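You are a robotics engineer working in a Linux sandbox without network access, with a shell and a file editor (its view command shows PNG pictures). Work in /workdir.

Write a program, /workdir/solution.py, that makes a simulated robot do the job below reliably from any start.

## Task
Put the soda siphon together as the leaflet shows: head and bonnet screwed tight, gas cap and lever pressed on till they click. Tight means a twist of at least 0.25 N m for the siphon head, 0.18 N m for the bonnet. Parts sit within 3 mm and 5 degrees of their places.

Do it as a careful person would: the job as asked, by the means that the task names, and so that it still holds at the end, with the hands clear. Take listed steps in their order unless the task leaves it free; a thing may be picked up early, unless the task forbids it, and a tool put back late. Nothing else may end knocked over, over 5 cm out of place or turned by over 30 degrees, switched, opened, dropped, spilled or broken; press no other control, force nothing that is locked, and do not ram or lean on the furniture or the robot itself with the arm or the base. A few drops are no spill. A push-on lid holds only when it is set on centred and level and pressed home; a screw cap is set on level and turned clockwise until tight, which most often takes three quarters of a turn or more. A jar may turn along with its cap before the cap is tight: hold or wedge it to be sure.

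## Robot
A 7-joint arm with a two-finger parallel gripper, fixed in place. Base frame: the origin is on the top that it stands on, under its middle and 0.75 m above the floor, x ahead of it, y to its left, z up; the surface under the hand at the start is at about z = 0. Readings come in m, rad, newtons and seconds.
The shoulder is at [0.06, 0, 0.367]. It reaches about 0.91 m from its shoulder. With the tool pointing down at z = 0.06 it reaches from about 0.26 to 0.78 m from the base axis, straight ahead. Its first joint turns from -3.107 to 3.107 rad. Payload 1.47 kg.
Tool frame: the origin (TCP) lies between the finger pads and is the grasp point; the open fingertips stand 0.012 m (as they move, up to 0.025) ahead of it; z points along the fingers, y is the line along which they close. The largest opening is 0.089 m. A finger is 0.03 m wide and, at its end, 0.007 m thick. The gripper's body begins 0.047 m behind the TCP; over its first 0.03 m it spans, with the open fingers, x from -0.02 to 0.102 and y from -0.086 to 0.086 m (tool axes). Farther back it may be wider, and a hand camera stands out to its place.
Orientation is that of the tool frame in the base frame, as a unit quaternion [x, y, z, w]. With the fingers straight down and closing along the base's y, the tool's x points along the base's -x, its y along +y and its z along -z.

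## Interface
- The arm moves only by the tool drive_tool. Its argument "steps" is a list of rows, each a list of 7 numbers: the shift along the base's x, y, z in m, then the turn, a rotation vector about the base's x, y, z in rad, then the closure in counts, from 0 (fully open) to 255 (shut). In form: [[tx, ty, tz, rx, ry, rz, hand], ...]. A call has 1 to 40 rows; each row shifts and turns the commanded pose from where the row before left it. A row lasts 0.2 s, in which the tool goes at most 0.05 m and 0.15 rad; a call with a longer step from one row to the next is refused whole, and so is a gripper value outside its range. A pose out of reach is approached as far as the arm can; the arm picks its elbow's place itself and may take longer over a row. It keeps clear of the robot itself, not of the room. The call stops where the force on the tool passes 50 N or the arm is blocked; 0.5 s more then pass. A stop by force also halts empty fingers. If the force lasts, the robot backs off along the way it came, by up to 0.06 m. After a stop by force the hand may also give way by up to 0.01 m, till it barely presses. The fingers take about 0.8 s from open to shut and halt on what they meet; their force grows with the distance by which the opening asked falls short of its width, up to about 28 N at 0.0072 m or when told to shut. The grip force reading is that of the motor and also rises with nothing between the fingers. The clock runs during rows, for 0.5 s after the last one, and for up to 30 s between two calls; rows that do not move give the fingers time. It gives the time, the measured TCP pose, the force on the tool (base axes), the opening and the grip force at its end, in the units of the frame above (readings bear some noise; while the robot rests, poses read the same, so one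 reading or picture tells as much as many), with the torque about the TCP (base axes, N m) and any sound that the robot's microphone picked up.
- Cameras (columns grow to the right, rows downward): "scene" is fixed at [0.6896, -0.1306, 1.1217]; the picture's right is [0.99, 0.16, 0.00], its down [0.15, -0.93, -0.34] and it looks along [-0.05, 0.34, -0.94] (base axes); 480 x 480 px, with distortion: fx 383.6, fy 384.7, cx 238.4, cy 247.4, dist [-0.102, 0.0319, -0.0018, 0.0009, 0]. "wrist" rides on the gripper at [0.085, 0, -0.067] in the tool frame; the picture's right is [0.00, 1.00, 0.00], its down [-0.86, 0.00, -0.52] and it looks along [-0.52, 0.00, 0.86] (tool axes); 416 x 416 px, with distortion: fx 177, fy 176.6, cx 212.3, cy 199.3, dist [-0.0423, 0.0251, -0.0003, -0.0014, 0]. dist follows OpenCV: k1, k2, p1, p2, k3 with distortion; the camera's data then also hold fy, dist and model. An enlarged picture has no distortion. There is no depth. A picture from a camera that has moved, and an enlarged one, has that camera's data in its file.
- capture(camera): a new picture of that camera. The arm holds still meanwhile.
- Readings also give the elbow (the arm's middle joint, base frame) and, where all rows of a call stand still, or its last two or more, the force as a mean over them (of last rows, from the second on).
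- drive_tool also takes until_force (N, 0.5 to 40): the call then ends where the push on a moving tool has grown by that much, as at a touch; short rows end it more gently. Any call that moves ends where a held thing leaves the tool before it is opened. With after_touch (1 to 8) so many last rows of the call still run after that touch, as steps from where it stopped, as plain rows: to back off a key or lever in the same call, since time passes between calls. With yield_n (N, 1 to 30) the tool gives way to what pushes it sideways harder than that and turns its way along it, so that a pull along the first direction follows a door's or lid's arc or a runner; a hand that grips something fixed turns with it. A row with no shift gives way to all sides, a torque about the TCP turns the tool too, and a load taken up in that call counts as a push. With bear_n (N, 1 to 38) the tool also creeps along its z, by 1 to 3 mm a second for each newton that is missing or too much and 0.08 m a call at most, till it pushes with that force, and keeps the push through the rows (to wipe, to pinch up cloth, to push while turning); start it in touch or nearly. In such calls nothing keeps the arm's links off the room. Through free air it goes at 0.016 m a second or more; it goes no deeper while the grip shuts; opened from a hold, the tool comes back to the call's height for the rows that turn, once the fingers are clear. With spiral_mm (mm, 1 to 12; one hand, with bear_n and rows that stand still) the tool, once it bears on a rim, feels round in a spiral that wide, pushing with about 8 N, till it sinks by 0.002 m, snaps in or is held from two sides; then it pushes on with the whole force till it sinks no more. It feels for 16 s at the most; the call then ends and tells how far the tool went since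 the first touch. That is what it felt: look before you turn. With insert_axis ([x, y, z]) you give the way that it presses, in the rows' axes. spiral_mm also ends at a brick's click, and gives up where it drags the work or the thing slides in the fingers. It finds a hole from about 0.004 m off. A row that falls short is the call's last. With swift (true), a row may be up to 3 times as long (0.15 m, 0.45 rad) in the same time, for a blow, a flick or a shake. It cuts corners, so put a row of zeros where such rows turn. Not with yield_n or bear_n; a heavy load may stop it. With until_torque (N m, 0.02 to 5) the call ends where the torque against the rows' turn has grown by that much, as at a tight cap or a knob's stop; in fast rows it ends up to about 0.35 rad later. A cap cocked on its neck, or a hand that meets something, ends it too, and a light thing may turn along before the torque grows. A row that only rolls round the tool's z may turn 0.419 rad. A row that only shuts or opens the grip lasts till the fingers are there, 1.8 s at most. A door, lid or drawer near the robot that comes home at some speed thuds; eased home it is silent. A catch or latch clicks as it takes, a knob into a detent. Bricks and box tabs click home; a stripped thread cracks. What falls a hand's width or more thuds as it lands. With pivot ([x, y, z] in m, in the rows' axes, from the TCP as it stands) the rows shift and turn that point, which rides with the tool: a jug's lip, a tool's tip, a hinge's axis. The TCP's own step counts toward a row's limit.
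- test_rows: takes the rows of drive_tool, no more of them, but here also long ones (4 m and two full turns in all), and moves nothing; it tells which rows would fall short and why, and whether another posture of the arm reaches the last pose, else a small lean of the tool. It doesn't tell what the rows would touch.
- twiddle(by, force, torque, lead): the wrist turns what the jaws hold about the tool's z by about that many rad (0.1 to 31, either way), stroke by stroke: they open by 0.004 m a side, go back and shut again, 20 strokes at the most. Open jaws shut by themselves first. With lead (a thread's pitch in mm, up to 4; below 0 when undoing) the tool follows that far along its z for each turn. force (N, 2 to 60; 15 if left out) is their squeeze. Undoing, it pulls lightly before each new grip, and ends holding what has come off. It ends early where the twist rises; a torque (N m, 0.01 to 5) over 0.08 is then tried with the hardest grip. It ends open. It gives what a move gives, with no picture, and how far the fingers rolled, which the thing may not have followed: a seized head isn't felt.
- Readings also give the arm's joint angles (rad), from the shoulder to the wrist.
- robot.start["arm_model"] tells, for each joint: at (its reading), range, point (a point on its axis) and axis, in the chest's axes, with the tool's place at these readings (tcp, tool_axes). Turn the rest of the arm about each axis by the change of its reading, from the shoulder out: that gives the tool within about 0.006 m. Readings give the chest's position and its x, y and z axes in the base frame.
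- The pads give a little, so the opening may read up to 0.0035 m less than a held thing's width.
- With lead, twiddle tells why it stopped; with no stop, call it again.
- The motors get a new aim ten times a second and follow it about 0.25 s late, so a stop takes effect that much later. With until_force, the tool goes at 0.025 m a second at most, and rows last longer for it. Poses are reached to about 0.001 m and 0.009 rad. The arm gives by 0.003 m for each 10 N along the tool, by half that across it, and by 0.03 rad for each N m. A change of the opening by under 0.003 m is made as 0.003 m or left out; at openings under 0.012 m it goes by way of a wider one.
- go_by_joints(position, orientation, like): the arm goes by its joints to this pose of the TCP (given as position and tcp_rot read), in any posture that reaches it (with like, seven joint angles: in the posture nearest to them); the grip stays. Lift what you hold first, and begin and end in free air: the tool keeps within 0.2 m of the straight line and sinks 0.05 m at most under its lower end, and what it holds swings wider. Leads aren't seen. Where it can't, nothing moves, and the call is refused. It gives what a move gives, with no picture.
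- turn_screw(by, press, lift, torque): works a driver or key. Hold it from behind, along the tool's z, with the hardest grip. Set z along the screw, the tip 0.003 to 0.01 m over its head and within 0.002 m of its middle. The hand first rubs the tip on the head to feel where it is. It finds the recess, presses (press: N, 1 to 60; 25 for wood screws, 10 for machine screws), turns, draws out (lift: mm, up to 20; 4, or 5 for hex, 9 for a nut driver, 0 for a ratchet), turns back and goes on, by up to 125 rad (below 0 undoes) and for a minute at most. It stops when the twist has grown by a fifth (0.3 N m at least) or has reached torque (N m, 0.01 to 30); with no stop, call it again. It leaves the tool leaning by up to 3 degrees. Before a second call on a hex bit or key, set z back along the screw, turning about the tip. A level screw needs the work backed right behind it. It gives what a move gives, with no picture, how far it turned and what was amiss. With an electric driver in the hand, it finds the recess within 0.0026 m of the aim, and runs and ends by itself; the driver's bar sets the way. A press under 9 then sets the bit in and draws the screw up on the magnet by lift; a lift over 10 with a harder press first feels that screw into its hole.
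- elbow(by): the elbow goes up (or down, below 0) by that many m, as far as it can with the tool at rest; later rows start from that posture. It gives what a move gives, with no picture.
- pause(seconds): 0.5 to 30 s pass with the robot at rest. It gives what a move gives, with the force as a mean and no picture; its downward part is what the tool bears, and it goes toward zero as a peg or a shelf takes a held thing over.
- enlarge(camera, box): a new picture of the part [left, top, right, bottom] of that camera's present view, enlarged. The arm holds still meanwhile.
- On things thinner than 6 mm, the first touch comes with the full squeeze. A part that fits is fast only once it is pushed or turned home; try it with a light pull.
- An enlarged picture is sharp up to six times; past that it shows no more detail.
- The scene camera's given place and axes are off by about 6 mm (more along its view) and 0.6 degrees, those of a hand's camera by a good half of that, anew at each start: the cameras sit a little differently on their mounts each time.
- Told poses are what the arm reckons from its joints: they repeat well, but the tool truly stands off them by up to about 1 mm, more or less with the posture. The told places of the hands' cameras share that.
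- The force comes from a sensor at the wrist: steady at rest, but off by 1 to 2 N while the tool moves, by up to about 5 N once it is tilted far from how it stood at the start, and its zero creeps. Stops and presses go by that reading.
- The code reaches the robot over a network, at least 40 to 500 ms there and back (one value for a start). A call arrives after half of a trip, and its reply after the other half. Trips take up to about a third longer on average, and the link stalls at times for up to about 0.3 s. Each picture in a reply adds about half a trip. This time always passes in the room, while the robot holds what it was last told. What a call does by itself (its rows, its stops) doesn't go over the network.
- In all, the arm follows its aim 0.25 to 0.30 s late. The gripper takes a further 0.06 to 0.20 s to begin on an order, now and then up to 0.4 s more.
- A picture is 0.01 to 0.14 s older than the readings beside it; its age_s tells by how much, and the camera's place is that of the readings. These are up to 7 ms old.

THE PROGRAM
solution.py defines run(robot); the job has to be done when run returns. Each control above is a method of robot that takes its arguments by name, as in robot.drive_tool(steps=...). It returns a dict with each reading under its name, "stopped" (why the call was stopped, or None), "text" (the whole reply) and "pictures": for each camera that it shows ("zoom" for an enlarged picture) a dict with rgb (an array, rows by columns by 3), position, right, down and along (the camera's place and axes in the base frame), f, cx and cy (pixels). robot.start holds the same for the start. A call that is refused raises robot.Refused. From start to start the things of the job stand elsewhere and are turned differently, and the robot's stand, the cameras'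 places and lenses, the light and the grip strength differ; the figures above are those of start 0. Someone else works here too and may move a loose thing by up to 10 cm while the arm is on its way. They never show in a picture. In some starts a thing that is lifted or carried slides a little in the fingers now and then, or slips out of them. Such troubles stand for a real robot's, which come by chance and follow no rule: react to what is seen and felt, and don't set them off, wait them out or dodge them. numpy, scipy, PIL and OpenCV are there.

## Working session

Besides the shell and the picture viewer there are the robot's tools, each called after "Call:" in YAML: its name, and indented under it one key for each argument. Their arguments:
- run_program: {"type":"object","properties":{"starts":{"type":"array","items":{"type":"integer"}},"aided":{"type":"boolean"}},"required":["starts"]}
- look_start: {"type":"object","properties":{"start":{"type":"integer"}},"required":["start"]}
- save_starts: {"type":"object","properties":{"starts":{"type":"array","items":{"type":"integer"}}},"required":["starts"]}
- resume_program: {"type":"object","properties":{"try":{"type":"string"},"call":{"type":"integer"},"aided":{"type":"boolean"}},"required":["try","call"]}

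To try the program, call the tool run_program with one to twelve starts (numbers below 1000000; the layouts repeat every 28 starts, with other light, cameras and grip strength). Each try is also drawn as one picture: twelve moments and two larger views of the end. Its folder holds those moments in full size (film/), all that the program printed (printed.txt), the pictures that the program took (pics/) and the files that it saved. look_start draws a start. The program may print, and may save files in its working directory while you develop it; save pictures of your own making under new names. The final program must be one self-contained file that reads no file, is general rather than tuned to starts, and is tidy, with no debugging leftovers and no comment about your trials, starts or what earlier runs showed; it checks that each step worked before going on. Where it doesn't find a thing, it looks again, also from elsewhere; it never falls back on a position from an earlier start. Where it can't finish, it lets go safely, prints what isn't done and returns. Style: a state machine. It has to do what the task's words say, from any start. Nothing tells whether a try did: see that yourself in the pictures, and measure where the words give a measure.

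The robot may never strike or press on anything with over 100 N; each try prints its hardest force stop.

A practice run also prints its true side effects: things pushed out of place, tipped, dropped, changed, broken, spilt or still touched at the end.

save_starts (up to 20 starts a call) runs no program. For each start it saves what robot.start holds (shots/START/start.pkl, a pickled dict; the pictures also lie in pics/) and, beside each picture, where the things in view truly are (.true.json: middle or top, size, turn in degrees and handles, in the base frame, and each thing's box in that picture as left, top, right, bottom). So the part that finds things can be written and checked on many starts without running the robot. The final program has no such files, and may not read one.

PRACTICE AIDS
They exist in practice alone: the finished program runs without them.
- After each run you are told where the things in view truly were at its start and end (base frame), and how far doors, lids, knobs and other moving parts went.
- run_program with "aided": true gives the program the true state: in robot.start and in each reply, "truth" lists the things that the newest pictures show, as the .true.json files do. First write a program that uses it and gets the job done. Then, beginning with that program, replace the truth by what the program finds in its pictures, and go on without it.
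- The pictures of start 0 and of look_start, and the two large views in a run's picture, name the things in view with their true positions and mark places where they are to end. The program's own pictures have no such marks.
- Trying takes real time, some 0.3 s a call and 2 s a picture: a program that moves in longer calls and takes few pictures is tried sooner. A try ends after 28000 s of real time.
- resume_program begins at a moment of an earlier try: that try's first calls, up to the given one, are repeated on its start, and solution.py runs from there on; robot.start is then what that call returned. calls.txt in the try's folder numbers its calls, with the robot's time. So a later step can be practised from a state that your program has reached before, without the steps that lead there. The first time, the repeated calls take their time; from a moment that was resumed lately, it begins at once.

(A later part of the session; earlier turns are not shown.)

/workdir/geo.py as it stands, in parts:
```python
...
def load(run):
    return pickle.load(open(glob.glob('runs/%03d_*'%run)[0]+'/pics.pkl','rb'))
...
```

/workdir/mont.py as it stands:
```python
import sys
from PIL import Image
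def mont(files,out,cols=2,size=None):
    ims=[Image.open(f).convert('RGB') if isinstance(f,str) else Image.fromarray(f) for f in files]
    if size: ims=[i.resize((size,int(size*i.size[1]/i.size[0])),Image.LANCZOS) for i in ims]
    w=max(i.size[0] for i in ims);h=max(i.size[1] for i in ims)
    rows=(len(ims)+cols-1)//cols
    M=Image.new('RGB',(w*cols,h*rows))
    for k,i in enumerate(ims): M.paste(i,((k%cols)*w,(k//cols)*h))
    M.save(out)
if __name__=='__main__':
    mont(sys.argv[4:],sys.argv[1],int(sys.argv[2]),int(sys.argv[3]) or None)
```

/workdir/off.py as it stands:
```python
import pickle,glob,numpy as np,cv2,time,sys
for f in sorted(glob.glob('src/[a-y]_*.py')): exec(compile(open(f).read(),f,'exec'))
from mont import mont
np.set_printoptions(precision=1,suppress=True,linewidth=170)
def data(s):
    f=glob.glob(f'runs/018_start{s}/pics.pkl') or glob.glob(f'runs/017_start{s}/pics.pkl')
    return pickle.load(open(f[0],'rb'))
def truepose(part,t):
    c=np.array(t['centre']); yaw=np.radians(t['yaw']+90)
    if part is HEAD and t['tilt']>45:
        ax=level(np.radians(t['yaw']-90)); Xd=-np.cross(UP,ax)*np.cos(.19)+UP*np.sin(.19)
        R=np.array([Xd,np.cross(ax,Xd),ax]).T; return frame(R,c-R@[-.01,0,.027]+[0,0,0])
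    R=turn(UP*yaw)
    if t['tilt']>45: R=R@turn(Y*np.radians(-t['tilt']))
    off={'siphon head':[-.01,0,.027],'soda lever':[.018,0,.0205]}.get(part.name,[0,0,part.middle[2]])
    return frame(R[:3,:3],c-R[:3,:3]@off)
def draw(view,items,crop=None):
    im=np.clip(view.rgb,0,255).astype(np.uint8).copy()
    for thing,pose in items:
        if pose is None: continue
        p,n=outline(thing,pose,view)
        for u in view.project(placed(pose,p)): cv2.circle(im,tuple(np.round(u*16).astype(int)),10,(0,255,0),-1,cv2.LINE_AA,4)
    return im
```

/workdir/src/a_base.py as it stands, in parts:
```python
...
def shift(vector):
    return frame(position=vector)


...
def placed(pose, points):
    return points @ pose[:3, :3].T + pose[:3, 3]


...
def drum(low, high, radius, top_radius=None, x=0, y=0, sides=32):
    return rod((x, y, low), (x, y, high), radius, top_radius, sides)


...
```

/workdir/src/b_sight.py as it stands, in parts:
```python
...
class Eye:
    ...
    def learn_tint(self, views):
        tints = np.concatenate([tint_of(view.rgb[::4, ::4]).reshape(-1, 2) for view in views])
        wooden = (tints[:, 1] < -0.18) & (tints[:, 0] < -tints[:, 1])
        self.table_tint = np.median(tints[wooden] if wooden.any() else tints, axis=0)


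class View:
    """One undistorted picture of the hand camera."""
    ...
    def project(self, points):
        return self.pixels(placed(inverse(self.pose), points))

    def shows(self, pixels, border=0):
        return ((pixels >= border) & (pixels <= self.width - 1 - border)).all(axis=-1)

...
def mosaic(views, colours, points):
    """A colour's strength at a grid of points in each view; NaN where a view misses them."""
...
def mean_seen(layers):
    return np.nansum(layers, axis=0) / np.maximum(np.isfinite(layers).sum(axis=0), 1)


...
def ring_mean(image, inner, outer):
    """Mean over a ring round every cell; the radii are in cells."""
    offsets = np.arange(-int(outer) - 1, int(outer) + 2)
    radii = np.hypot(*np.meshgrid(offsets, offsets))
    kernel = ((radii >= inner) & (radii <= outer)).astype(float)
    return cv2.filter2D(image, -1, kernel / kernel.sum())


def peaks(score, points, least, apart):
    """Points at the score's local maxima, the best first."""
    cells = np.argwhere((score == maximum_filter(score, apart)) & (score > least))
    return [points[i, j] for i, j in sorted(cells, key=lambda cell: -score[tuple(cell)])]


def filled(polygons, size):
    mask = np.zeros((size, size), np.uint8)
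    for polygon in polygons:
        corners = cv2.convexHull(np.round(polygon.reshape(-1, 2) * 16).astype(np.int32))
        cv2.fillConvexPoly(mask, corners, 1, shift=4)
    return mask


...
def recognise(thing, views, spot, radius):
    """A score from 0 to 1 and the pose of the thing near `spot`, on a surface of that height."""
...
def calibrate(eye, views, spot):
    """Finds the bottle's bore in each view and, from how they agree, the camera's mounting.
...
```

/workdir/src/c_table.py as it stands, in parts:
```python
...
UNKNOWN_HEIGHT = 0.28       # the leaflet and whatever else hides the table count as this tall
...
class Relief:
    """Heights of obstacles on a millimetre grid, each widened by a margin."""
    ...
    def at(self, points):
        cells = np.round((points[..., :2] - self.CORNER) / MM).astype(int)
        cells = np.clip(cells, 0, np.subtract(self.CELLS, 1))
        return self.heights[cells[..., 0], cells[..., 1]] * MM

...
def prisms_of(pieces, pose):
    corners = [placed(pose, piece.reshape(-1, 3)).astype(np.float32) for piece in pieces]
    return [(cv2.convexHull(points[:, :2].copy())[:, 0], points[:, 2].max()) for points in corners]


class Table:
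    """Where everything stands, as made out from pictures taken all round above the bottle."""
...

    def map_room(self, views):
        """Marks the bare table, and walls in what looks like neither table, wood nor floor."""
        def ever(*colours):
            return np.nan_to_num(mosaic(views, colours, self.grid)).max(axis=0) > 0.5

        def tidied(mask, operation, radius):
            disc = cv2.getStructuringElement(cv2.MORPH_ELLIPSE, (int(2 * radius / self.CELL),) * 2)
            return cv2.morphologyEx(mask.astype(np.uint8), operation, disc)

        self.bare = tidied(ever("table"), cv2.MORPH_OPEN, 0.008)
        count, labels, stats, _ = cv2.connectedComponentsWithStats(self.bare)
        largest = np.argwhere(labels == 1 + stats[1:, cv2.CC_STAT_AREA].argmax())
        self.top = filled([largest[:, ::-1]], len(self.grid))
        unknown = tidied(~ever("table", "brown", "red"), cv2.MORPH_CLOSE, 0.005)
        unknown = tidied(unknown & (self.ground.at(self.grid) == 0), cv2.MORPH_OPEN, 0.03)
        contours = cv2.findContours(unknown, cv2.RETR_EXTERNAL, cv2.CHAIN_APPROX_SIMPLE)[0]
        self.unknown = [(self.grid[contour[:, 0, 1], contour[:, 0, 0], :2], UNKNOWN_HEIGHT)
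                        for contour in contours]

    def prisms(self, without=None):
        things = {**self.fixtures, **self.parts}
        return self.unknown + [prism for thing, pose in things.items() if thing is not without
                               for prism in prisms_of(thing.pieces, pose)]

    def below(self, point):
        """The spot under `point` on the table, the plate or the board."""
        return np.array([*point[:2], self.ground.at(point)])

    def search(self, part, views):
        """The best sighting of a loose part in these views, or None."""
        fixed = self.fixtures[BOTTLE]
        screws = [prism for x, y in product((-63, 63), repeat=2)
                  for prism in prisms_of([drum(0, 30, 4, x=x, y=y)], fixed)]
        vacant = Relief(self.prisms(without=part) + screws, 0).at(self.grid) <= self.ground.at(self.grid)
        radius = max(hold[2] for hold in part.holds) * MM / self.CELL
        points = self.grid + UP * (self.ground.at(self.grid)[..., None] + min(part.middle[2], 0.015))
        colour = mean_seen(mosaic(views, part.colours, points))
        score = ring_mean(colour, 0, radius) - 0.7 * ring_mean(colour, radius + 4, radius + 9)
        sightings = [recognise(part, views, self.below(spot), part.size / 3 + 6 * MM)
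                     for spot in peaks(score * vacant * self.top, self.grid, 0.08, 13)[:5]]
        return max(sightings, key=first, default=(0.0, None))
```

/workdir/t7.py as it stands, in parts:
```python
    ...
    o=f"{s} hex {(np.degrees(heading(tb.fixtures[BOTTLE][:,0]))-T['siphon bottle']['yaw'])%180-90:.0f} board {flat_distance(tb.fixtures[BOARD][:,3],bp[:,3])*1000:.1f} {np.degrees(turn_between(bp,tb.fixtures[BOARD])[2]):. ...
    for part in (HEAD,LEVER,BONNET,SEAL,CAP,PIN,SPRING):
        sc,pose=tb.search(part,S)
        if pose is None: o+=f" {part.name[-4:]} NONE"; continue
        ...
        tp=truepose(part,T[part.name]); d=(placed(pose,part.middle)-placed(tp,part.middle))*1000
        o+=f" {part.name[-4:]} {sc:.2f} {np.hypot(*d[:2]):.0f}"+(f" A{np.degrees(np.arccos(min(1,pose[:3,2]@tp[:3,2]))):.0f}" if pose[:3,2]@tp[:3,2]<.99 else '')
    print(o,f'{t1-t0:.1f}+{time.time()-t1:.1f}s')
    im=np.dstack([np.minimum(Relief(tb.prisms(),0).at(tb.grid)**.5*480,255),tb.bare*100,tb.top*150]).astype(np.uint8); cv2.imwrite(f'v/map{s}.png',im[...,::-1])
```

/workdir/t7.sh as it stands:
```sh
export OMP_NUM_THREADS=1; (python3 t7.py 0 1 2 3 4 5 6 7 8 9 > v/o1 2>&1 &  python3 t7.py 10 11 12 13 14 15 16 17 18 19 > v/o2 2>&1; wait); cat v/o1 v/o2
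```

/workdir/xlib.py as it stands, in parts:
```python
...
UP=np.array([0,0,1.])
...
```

View /workdir/v/a.png

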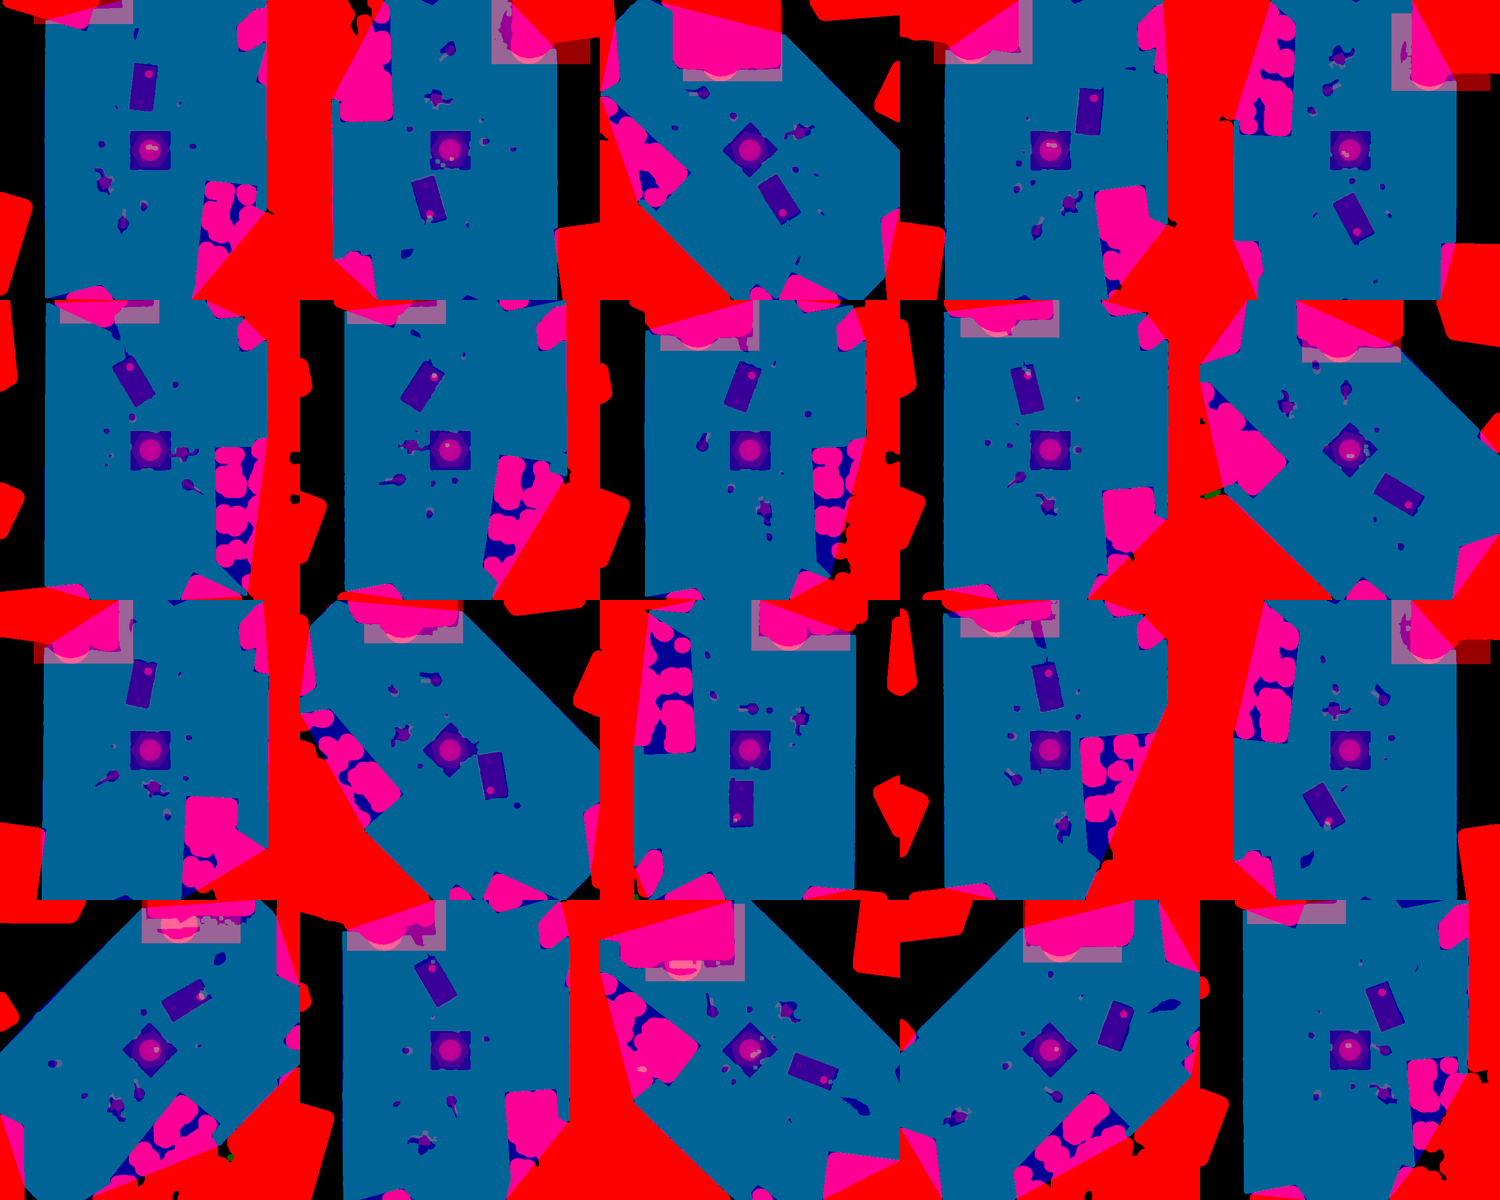

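```bash
cd /workdir && cat e13.py e12.py | head -70; cat runs/016_start3/printed.txt | head -40; python3 - <<'EOF'
import pickle,numpy as np
np.set_printoptions(precision=3,suppress=True)
s=pickle.load(open('shots/0/start.pkl','rb')); print(s.keys()); m=s['arm_model']
for k,v in m.items(): print(k,np.array(v) if not isinstance(v,str) else v)
print([ (np.round(pickle.load(open(f'shots/{i}/start.pkl','rb'))['position'],2).tolist()) for i in range(20)])
EOF
```

```text
def press(x,n,lean):
    F0=np.array(x.st['contact_force']); d=np.zeros(2)
    for i in range(n):
        x.drive([[*map(float,d/2),-.001,0,0,0,x.hand]]*2+[[0]*6+[x.hand]]*2); x.show('press')
        F=np.array(x.st['contact_force'])-F0; d=.00015*(F[:2]-lean*(F[2]+3))+np.array([-.8,-.55])*.00015
        if x.st['stopped'] or x.st['contact_force'][2]>44 or 'heard' in x.st: break
def run(robot):
    x=X(robot,3,0); B=np.array([.4505,.2953,.209]); x.note(robot.pause(seconds=.5))
    a=np.radians(-5); Xd=np.array([np.cos(a),np.sin(a),0]); S=B+Xd*.038; S[2]=.198
    R=x.R; x.grip(cnt(.06)); x.go(B+[0,0,.036],R); x.grip(255); x.go(B+[0,0,.09]); x.go([.55,.08,.3]); x.go([.55,.08,.035]); touch(x,.015); x.grip(cnt(.06)); x.go([.55,.08,.3]); 
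    R=frame(-UP,Xd); jgo(x,S+Xd*.003+[0,0,.08],R); x.grip(cnt(.003)); fine(x,S+Xd*.003+[0,0,.035],R); x.zoom(S,.04,'scene'); touch(x,.02,2); press(x,20,Xd[:2]*.15); x.zoom(S,.04,'scene'); x.go([*x.p[:2],.3]); x.zoom(S,.04,'scene'); tr(x,'gas cap','siphon head','siphon bottle')
    R=twistR(B,0); x.hand=cnt(.045); jgo(x,B+[0,0,.07],R); x.grip(cnt(.045)); fine(x,B+[0,0,.05],R); x.go(B+[0,0,.022]); x.grip(255); x.show('grip')
    for i in range(12):
        x.drive([[0,0,0,0,0,-.03,255]]+[[0]*6+[255]]*2); x.show('more')
    x.grip(cnt(.045)); x.go(B+[0,0,.07]); x.zoom(S,.06,'scene'); tr(x,'bonnet','siphon head','siphon bottle')
    x.save()
def press(x,n,lean):
    F0=np.array(x.st['contact_force']); d=np.zeros(2)
    for i in range(n):
        x.drive([[*map(float,d/2),-.001,0,0,0,x.hand]]*2+[[0]*6+[x.hand]]*2); x.show('press')
        F=np.array(x.st['contact_force'])-F0; d=.00015*(F[:2]-lean*(F[2]+3))+np.array([-.8,-.55])*.00015
        if x.st['stopped'] or x.st['contact_force'][2]>44 or 'click' in x.st['text']: break
def run(robot):
    x=X(robot,3,0); B=np.array([.4505,.2953,.209]); x.note(robot.pause(seconds=.5))
    a=np.radians(-5); Xd=np.array([np.cos(a),np.sin(a),0]); S=B+Xd*.038; S[2]=.198
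    R=x.R; x.grip(cnt(.02)); fine(x,B+[0,0,.055],R); touch(x,.02,3); press(x,20,np.zeros(2)); x.zoom(B+[0,0,.02],.05,'scene'); x.go([*x.p[:2],.31]); x.zoom(B+[0,0,.02],.05,'scene'); tr(x,'soda lever','gas cap','bonnet','valve pin')
    x.save()
touch t 649.5 p [0.5503, 0.0798, 0.0272] F [0.8, 0.6, 0.0] T [-0.09, 0.14, 0.01] open 0.0388 28.0 q7 -2.794 | stopped in row 6: the force on the tool changed by as much as was aske
grip t 666.5 p [0.4501, 0.2956, 0.2296] F [0.0, -0.1, 0.0] T [-0.06, 0.14, 0.0] open 0.0308 27.5 q7 -1.429 | 
   yaws [-80.0, -95.0, 1.0] [0.199, 0.226]
(1, 0.1) t 668.1 p [0.4501, 0.2954, 0.2296] F [0.5, 0.6, 0.0] T [-0.09, 0.12, 0.05] open 0.0308 27.5 q7 -1.449 | stopped in row 3: the torque grew by the amount asked; the commanded p
   yaws [-79.0, -94.0, 0.0] [0.199, 0.226]
(1, 0.15) t 670.7 p [0.4503, 0.2951, 0.2298] F [0.8, 0.1, 0.1] T [-0.07, 0.14, -0.03] open 0.0308 27.8 q7 -1.637 | 
   yaws [-68.0, -83.0, 1.0] [0.199, 0.226]
(1, 0.2) t 672.9 p [0.4502, 0.2951, 0.2299] F [0.3, 0.3, -0.1] T [-0.07, 0.11, 0.0] open 0.0308 28.0 q7 -1.834 | 
   yaws [-57.0, -72.0, 1.0] [0.199, 0.226]
(-1, 0.25) t 676.8 p [0.4502, 0.2952, 0.2297] F [1.0, 0.2, 0.0] T [-0.07, 0.16, -0.06] open 0.0308 28.0 q7 -1.382 | stopped in row 13: the torque grew by the amount asked; the commanded 
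   yaws [-82.0, -97.0, -1.0] [0.199, 0.226]
(-1, 0.3) t 679.1 p [0.4498, 0.2955, 0.2297] F [0.8, 0.7, 0.1] T [-0.07, 0.17, -0.05] open 0.0308 27.8 q7 -1.288 | stopped in row 4: the torque grew by the amount asked; the commanded p
   yaws [-84.0, -98.0, -2.0] [0.199, 0.226]
(-1, 0.4) t 680.8 p [0.4499, 0.2955, 0.2297] F [1.0, 0.2, 0.0] T [-0.06, 0.13, 0.02] open 0.0304 28.1 q7 -1.26 | stopped in row 3: the torque grew by the amount asked; the commanded p
   yaws [-83.0, -98.0, 0.0] [0.199, 0.226]
(1, 0.2) t 682.6 p [0.4497, 0.296, 0.2297] F [1.0, 0.6, -0.1] T [-0.06, 0.12, 0.07] open 0.0304 27.7 q7 -1.314 | stopped in row 3: the torque grew by the amount asked; the commanded p
   yaws [-80.0, -95.0, 1.0] [0.199, 0.226]
(1, 0.3) t 685.2 p [0.4493, 0.2959, 0.2298] F [0.5, 0.4, 0.0] T [-0.06, 0.15, -0.03] open 0.0304 27.9 q7 -1.504 | 
   yaws [-69.0, -84.0, 2.0] [0.199, 0.226]
(-1, 0.5) t 689.2 p [0.4498, 0.2963, 0.2297] F [0.7, 0.3, 0.2] T [-0.08, 0.16, -0.04] open 0.0304 28.0 q7 -1.145 | stopped in row 11: the torque grew by the amount asked; the commanded 
   yaws [-89.0, -99.0, -1.0] [0.199, 0.226]
(-1, 0.7) t 693.9 p [0.45, 0.2973, 0.2294] F [0.6, 0.8, 0.4] T [-0.07, 0.14, -0.02] open 0.0308 27.7 q7 -0.881 | stopped in row 8: the torque grew by the amount asked; the commanded p
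   yaws [-100.0, -102.0, -1.0] [0.199, 0.226]
(-1, 1.0) t 699.2 p [0.4507, 0.2969, 0.2295] F [3.3, 0.0, -0.1] T [-0.08, 0.13, 0.35] open 0.0308 27.8 q7 -0.291 | 
   yaws [-104.0, -104.0, -2.0] [0.199, 0.226]
dict_keys(['stopped', 'text', 'time', 'position', 'tcp_rot', 'contact_force', 'ft_torque', 'opening', 'grip_force', 'joint angles', 'elbow', 'chest position', 'chest axes', 'pictures', 'arm_model'])
at [ 0.989 -0.097  0.136  1.966  0.014  1.272 -2.02 ]
range [[-3.054  3.054]
 [-2.025  2.059]
 [-3.054  3.054]
 [-0.052  3.159]
 [-3.054  3.054]
 [-1.658  3.107]
 [-3.054  3.054]]
point [[ 0.06   0.     0.   ]
 [ 0.06   0.     0.   ]
 [ 0.044 -0.024  0.292]
 [ 0.067  0.024  0.297]
 [ 0.218  0.339  0.27 ]
 [ 0.218  0.339  0.27 ]
 [ 0.252  0.407  0.173]]
axis [[ 0.     0.     1.   ]
 [-0.835  0.55   0.   ]
 [-0.053 -0.081  0.995]
 [-0.902  0.432 -0.013]
 [ 0.416  0.86  -0.295]
 [-0.9    0.435 -0.   ]
 [-0.    -0.001 -1.   ]]
slides [False False False False False False False]
tcp [0.252 0.407 0.023]
tool_axes [[-1.     0.001  0.   ]
 [ 0.001  1.    -0.001]
 [-0.    -0.001 -1.   ]]
[[0.25, 0.41, 0.39], [0.39, 0.02, 0.37], [0.46, -0.03, 0.3], [0.32, 0.34, 0.36], [0.39, -0.06, 0.38], [0.46, -0.07, 0.31], [0.18, 0.33, 0.31], [0.44, -0.15, 0.36], [0.39, 0.02, 0.4], [0.43, 0.31, 0.3], [0.41, 0.21, 0.37], [0.38, 0.0, 0.36], [0.46, 0.08, 0.31], [0.42, 0.07, 0.38], [0.21, -0.35, 0.38], [0.27, -0.34, 0.4], [0.45, -0.12, 0.33], [0.3, 0.27, 0.33], [0.47, 0.25, 0.38], [0.45, -0.1, 0.32]]
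```

```bash
cd /workdir && python3 - <<'EOF'
s=open('src/c_table.py').read()
a=s.index('    def map_room'); 
s=s[:a]+'''    def map_room(self, views):
        """Marks the bare table, and walls in the large things that hide it."""
        def ever(*colours):
            return np.nan_to_num(mosaic(views, colours, self.grid)).max(axis=0) > 0.5

        def tidied(mask, operation, radius):
            disc = cv2.getStructuringElement(cv2.MORPH_ELLIPSE, (int(2 * radius / self.CELL),) * 2)
            return cv2.morphologyEx(mask.astype(np.uint8), operation, disc)

        bare = tidied(ever("table"), cv2.MORPH_OPEN, 0.008)
        _, labels, stats, _ = cv2.connectedComponentsWithStats(bare)
        self.bare = labels == 1 + stats[1:, cv2.CC_STAT_AREA].argmax()
        self.top = filled([np.argwhere(self.bare)[:, ::-1]], len(self.grid)) > 0
        floor = tidied(ever("brown", "red", "table") & ~self.top, cv2.MORPH_OPEN, 0.02) > 0
        hidden = ~self.bare & ~floor & (self.ground.at(self.grid) == 0)
        large = tidied(tidied(hidden, cv2.MORPH_OPEN, 0.033), cv2.MORPH_DILATE, 0.015) & hidden
        contours = cv2.findContours(large, cv2.RETR_EXTERNAL, cv2.CHAIN_APPROX_SIMPLE)[0]
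        self.unknown = [(self.grid[contour[:, 0, 1], contour[:, 0, 0], :2], UNKNOWN_HEIGHT)
                        for contour in contours]

    def prisms(self, without=None):
        things = {**self.fixtures, **self.parts}
        return self.unknown + [prism for thing, pose in things.items() if thing is not without
                               for prism in prisms_of(thing.pieces, pose)]

    def below(self, point):
        """The spot under `point` on the table, the plate or the board."""
        return np.array([*point[:2], self.ground.at(point)])

    def vacant(self):
        """Cells in which nothing known stands, not even a screw of the plate."""
        screws = [drum(0, 30, 4, x=x, y=y) for x, y in product((-63, 63), repeat=2)]
        taken = Relief(self.prisms() + prisms_of(screws, self.fixtures[BOTTLE]), 0)
        return self.top & (taken.at(self.grid) <= self.ground.at(self.grid))

    def search(self, parts, views):
        """Enters those of the parts that the views show, the surest sightings first."""
        vacant, sightings = self.vacant(), []
        for part in parts:
            radius = max(hold[2] for hold in part.holds) * MM / self.CELL
            heights = self.ground.at(self.grid) + min(part.middle[2], 0.015)
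            colour = mean_seen(mosaic(views, part.colours, self.grid + UP * heights[..., None]))
            blob = ring_mean(colour, 0, radius) - 0.7 * ring_mean(colour, radius + 4, radius + 9)
            for spot in peaks(blob * vacant, self.grid, 0.08, 13)[:6]:
                score, pose = recognise(part, views, self.below(spot), part.size / 3 + 6 * MM)
                sightings.append((score, part, pose))
        for score, part, pose in sorted(sightings, key=first, reverse=True):
            if score > 0.3 and part not in self.parts:
                middle = placed(pose, part.middle)
                if Relief(self.prisms(), 2 * MM).at(middle) < self.ground.at(middle) + 0.016:
                    self.parts[part] = pose

    def free_spots(self, shoulder, count=3):
        """Roomy spots of bare table within easy reach."""
        free = self.bare & (Relief(self.prisms(), 0).at(self.grid) == 0)
        room = cv2.distanceTransform(free.astype(np.uint8), cv2.DIST_L2, 5) * self.CELL
        reach = np.linalg.norm((self.grid - shoulder)[..., :2], axis=2)
        away = np.linalg.norm((self.grid - self.bore)[..., :2], axis=2)
        score = np.minimum(room, 0.13) - 0.1 * away - np.maximum(np.abs(reach - 0.47) - 0.08, 0)
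        return peaks(score, self.grid, 0, 41)[:count]
'''
open('src/c_table.py','w').write(s)
s=open('t7.py').read()
s=s.replace('''    for part in (HEAD,LEVER,BONNET,SEAL,CAP,PIN,SPRING):
        sc,pose=tb.search(part,S)''','''    tb.search(PARTS[1:],S)
    for part in (HEAD,LEVER,BONNET,SEAL,CAP,PIN,SPRING):
        sc,pose=0,tb.parts.get(part)''').replace(" {sc:.2f}","")
s+='''    im=np.dstack([np.minimum(Relief(tb.prisms(),0).at(tb.grid)**.5*480,255),tb.bare*100,tb.top*150]).astype(np.uint8)
    for p in tb.free_spots(np.array([.06,0,0])): cv2.circle(im,tuple(((p-tb.grid[0,0])[1::-1]/.002).astype(int).tolist()),6,(255,255,255),-1)
    cv2.imwrite(f'v/map{s}.png',im[...,::-1])
    tb.parts[RISER]=tb.fixtures[BOARD]@shift((-.055,.015,.018))
    names=lambda d:{k.name:v for k,v in d.items()}
    pickle.dump(dict(tb.__dict__,ground=None,parts=names(tb.parts),fixtures=names(tb.fixtures)),open(f'v/table{s}.pkl','wb'))
'''
open('t7.py','w').write(s)
EOF
sh t7.sh; python3 -c "
from mont import mont
mont([f'v/map{s}.png' for s in range(20)],'v/a.png',5,260)"
```

```text
0 hex -0 board 1.2 0.1 | head 2 ever 2 nnet 2 seal 1  cap 2  pin 2 ring 1 3.0+13.0s
1 hex 0 board 0.8 0.6 | head 1 ever 1 nnet 0 seal 1  cap 1  pin 0 ring 0 3.5+11.5s
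2 hex -0 board 0.4 -0.1 | head 1 ever 1 nnet 0 seal 0  cap 2  pin 1 ring 0 2.9+8.6s
3 hex -0 board 0.9 0.5 | head 1 ever 1 nnet 1 seal 1  cap 1  pin 1 ring 1 3.2+12.3s
4 hex -0 board 1.1 0.1 | head 3 ever 2 nnet 2 seal 0  cap 1  pin 1 ring 1 3.1+8.6s
5 hex -0 board 1.5 -0.5 | head 3 ever 3 nnet 3 seal 3  cap 3  pin 3 ring 2 3.5+12.4s
6 hex 0 board 2.5 -1.3 | head 2 ever 1 nnet 0 seal 1  cap 1  pin 2 ring 1 3.9+12.2s
7 hex 0 board 1.9 -0.3 | head 1 ever 0 nnet 1 seal 3  cap 1 A90  pin 3 ring 1 3.8+9.4s
8 hex -0 board 2.3 0.3 | head 2 ever 0 nnet 1 seal 1  cap 1  pin 0 ring 1 4.4+9.3s
9 hex 0 board 1.2 -0.0 | head 2 ever 2 nnet 2 seal 1  cap 1  pin 1 ring 2 4.3+9.0s
10 hex -0 board 0.4 0.3 | head 3 ever 2 nnet 3 seal 3  cap 2  pin 1 ring 2 3.5+10.9s
11 hex -0 board 2.5 -0.3 | head 1 ever 2 nnet 3 seal 3  cap 1  pin 2 ring 751 A165 3.9+13.2s
12 hex -0 board 2.4 0.4 | head 2 ever 2 nnet 2 seal 2  cap 1  pin 2 ring 2 2.7+11.8s
13 hex 0 board 1.3 0.4 | head 0 ever 0 nnet 1 seal 1  cap 2  pin 2 ring 0 3.8+13.2s
14 hex -0 board 1.2 -0.1 | head 1 ever 0 nnet 1 seal 1  cap 1  pin 1 ring 1 4.1+11.2s
15 hex 0 board 1.6 0.1 | head 4 ever 2 nnet 4 seal 1  cap 4  pin 1 ring 1 3.2+10.7s
16 hex 0 board 2.7 0.7 | head 2 ever 2 nnet 2 seal 0  cap 5  pin 1 ring 1 4.0+9.5s
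17 hex 0 board 1.5 -0.1 | head 1 ever 3 nnet 1 seal 2  cap 1  pin 1 ring 3 3.8+12.2s
18 hex -0 board 1.3 -0.4 | head 2 ever 1 nnet 1 seal 3  cap 1  pin 1 ring 2 4.2+12.5s
19 hex 0 board 1.8 0.1 | head 4 ever 3 nnet 2 seal 2  cap 2  pin 3 ring 2 3.7+10.2s
```

View /workdir/v/a.png

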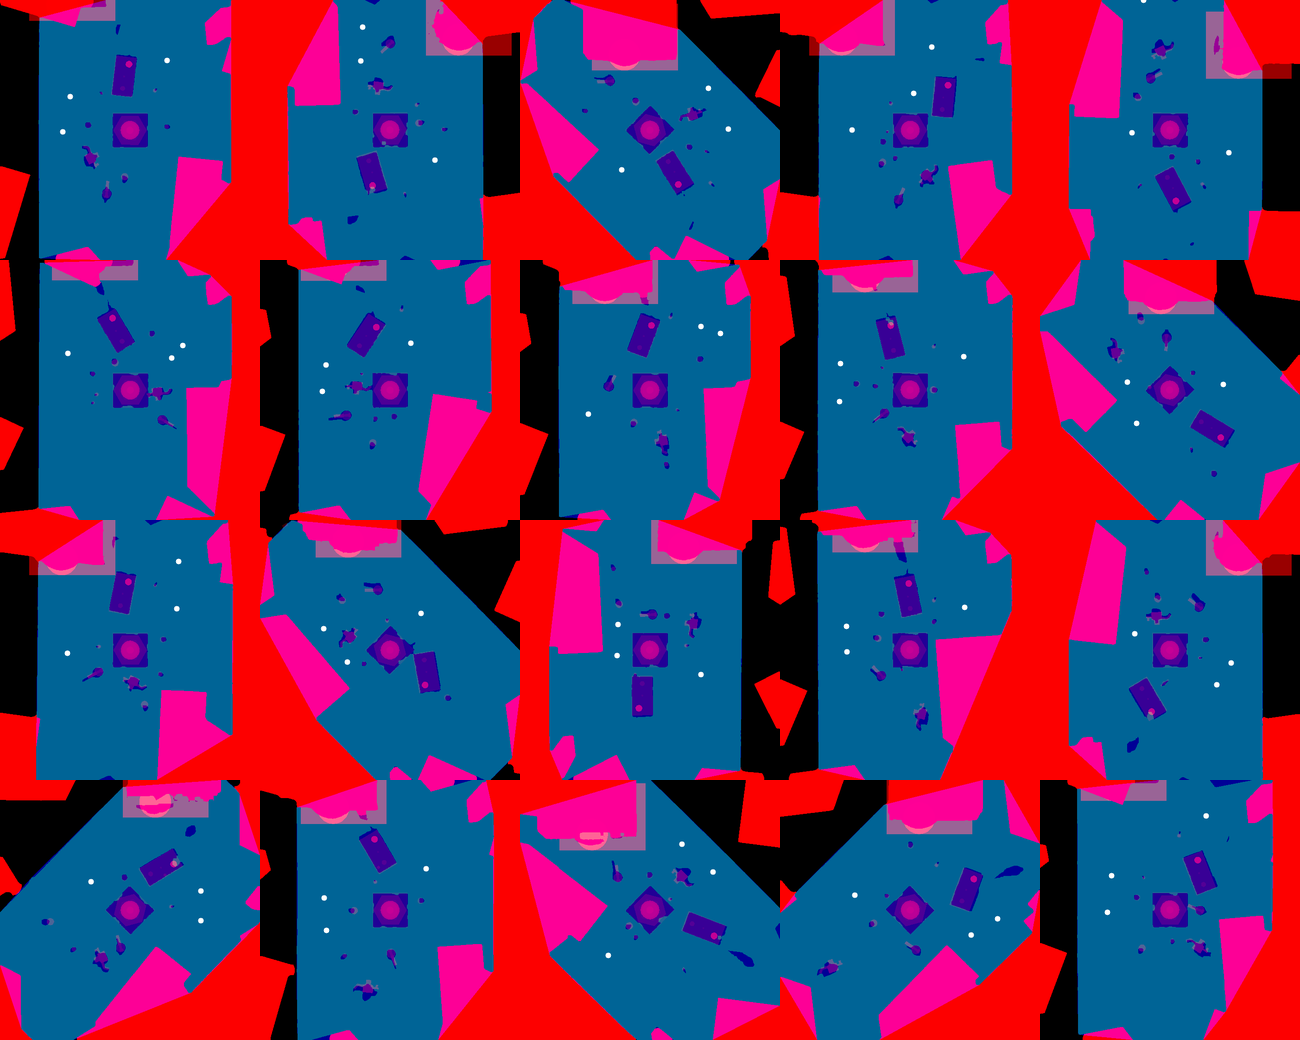

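```bash
cd /workdir && cat > t9.py <<'EOF'
from off import *
import off
s=int(sys.argv[1]); part={p.name[-3:]:p for p in PARTS}[sys.argv[2]]
P=data(s); eye=Eye(); T=P[-1]['truth']
V=lambda tag:[View(p,eye) for p in P if p['tag']==tag]
eye.learn_tint(V('over'))
B=np.array([*T['siphon bottle']['centre'][:2],0])
bore=calibrate(eye,V('neck'),B+[.004,-.003,.170])
S=V('survey'); tb=Table(S,bore); print(T[part.name]['centre'])
ims=[]; r0=off.recognise
def rec(part,views,spot,rad):
    sc,pose=r0(part,views,spot,rad); vs=[v for v in views if v.shows(v.project(spot),12)]; print(spot*1000,round(sc,2),len(vs))
    for v in vs[:2]:
        h=int(v.focal*part.size*2.5/np.linalg.norm(v.pose[:3,3]-spot))
        for im in (draw(v,[(part,pose)]),(np.dstack([v.colour(part.colours)]*3)*255).astype(np.uint8)): ims.append(cv2.getRectSubPix(im,(2*h,2*h),tuple(map(float,v.project(spot)))))
    return sc,pose
off.recognise=rec
tb.search([part],S)
mont(ims,'v/a.png',8,160)
EOF
python3 t9.py 11 ing
```

```text
[0.498, 0.281, 0.006]
[501.3 278.7   0. ] 0.42 4
[  -4.7 -269.3    0. ] 0.44 1
[301.3 -35.3   0. ] 0.24 3
[1087.3  120.7    0. ] 0.16 1
[1027.3  204.7    0. ] 0.34 1
[689.3   4.7   0. ] 0.32 3
```

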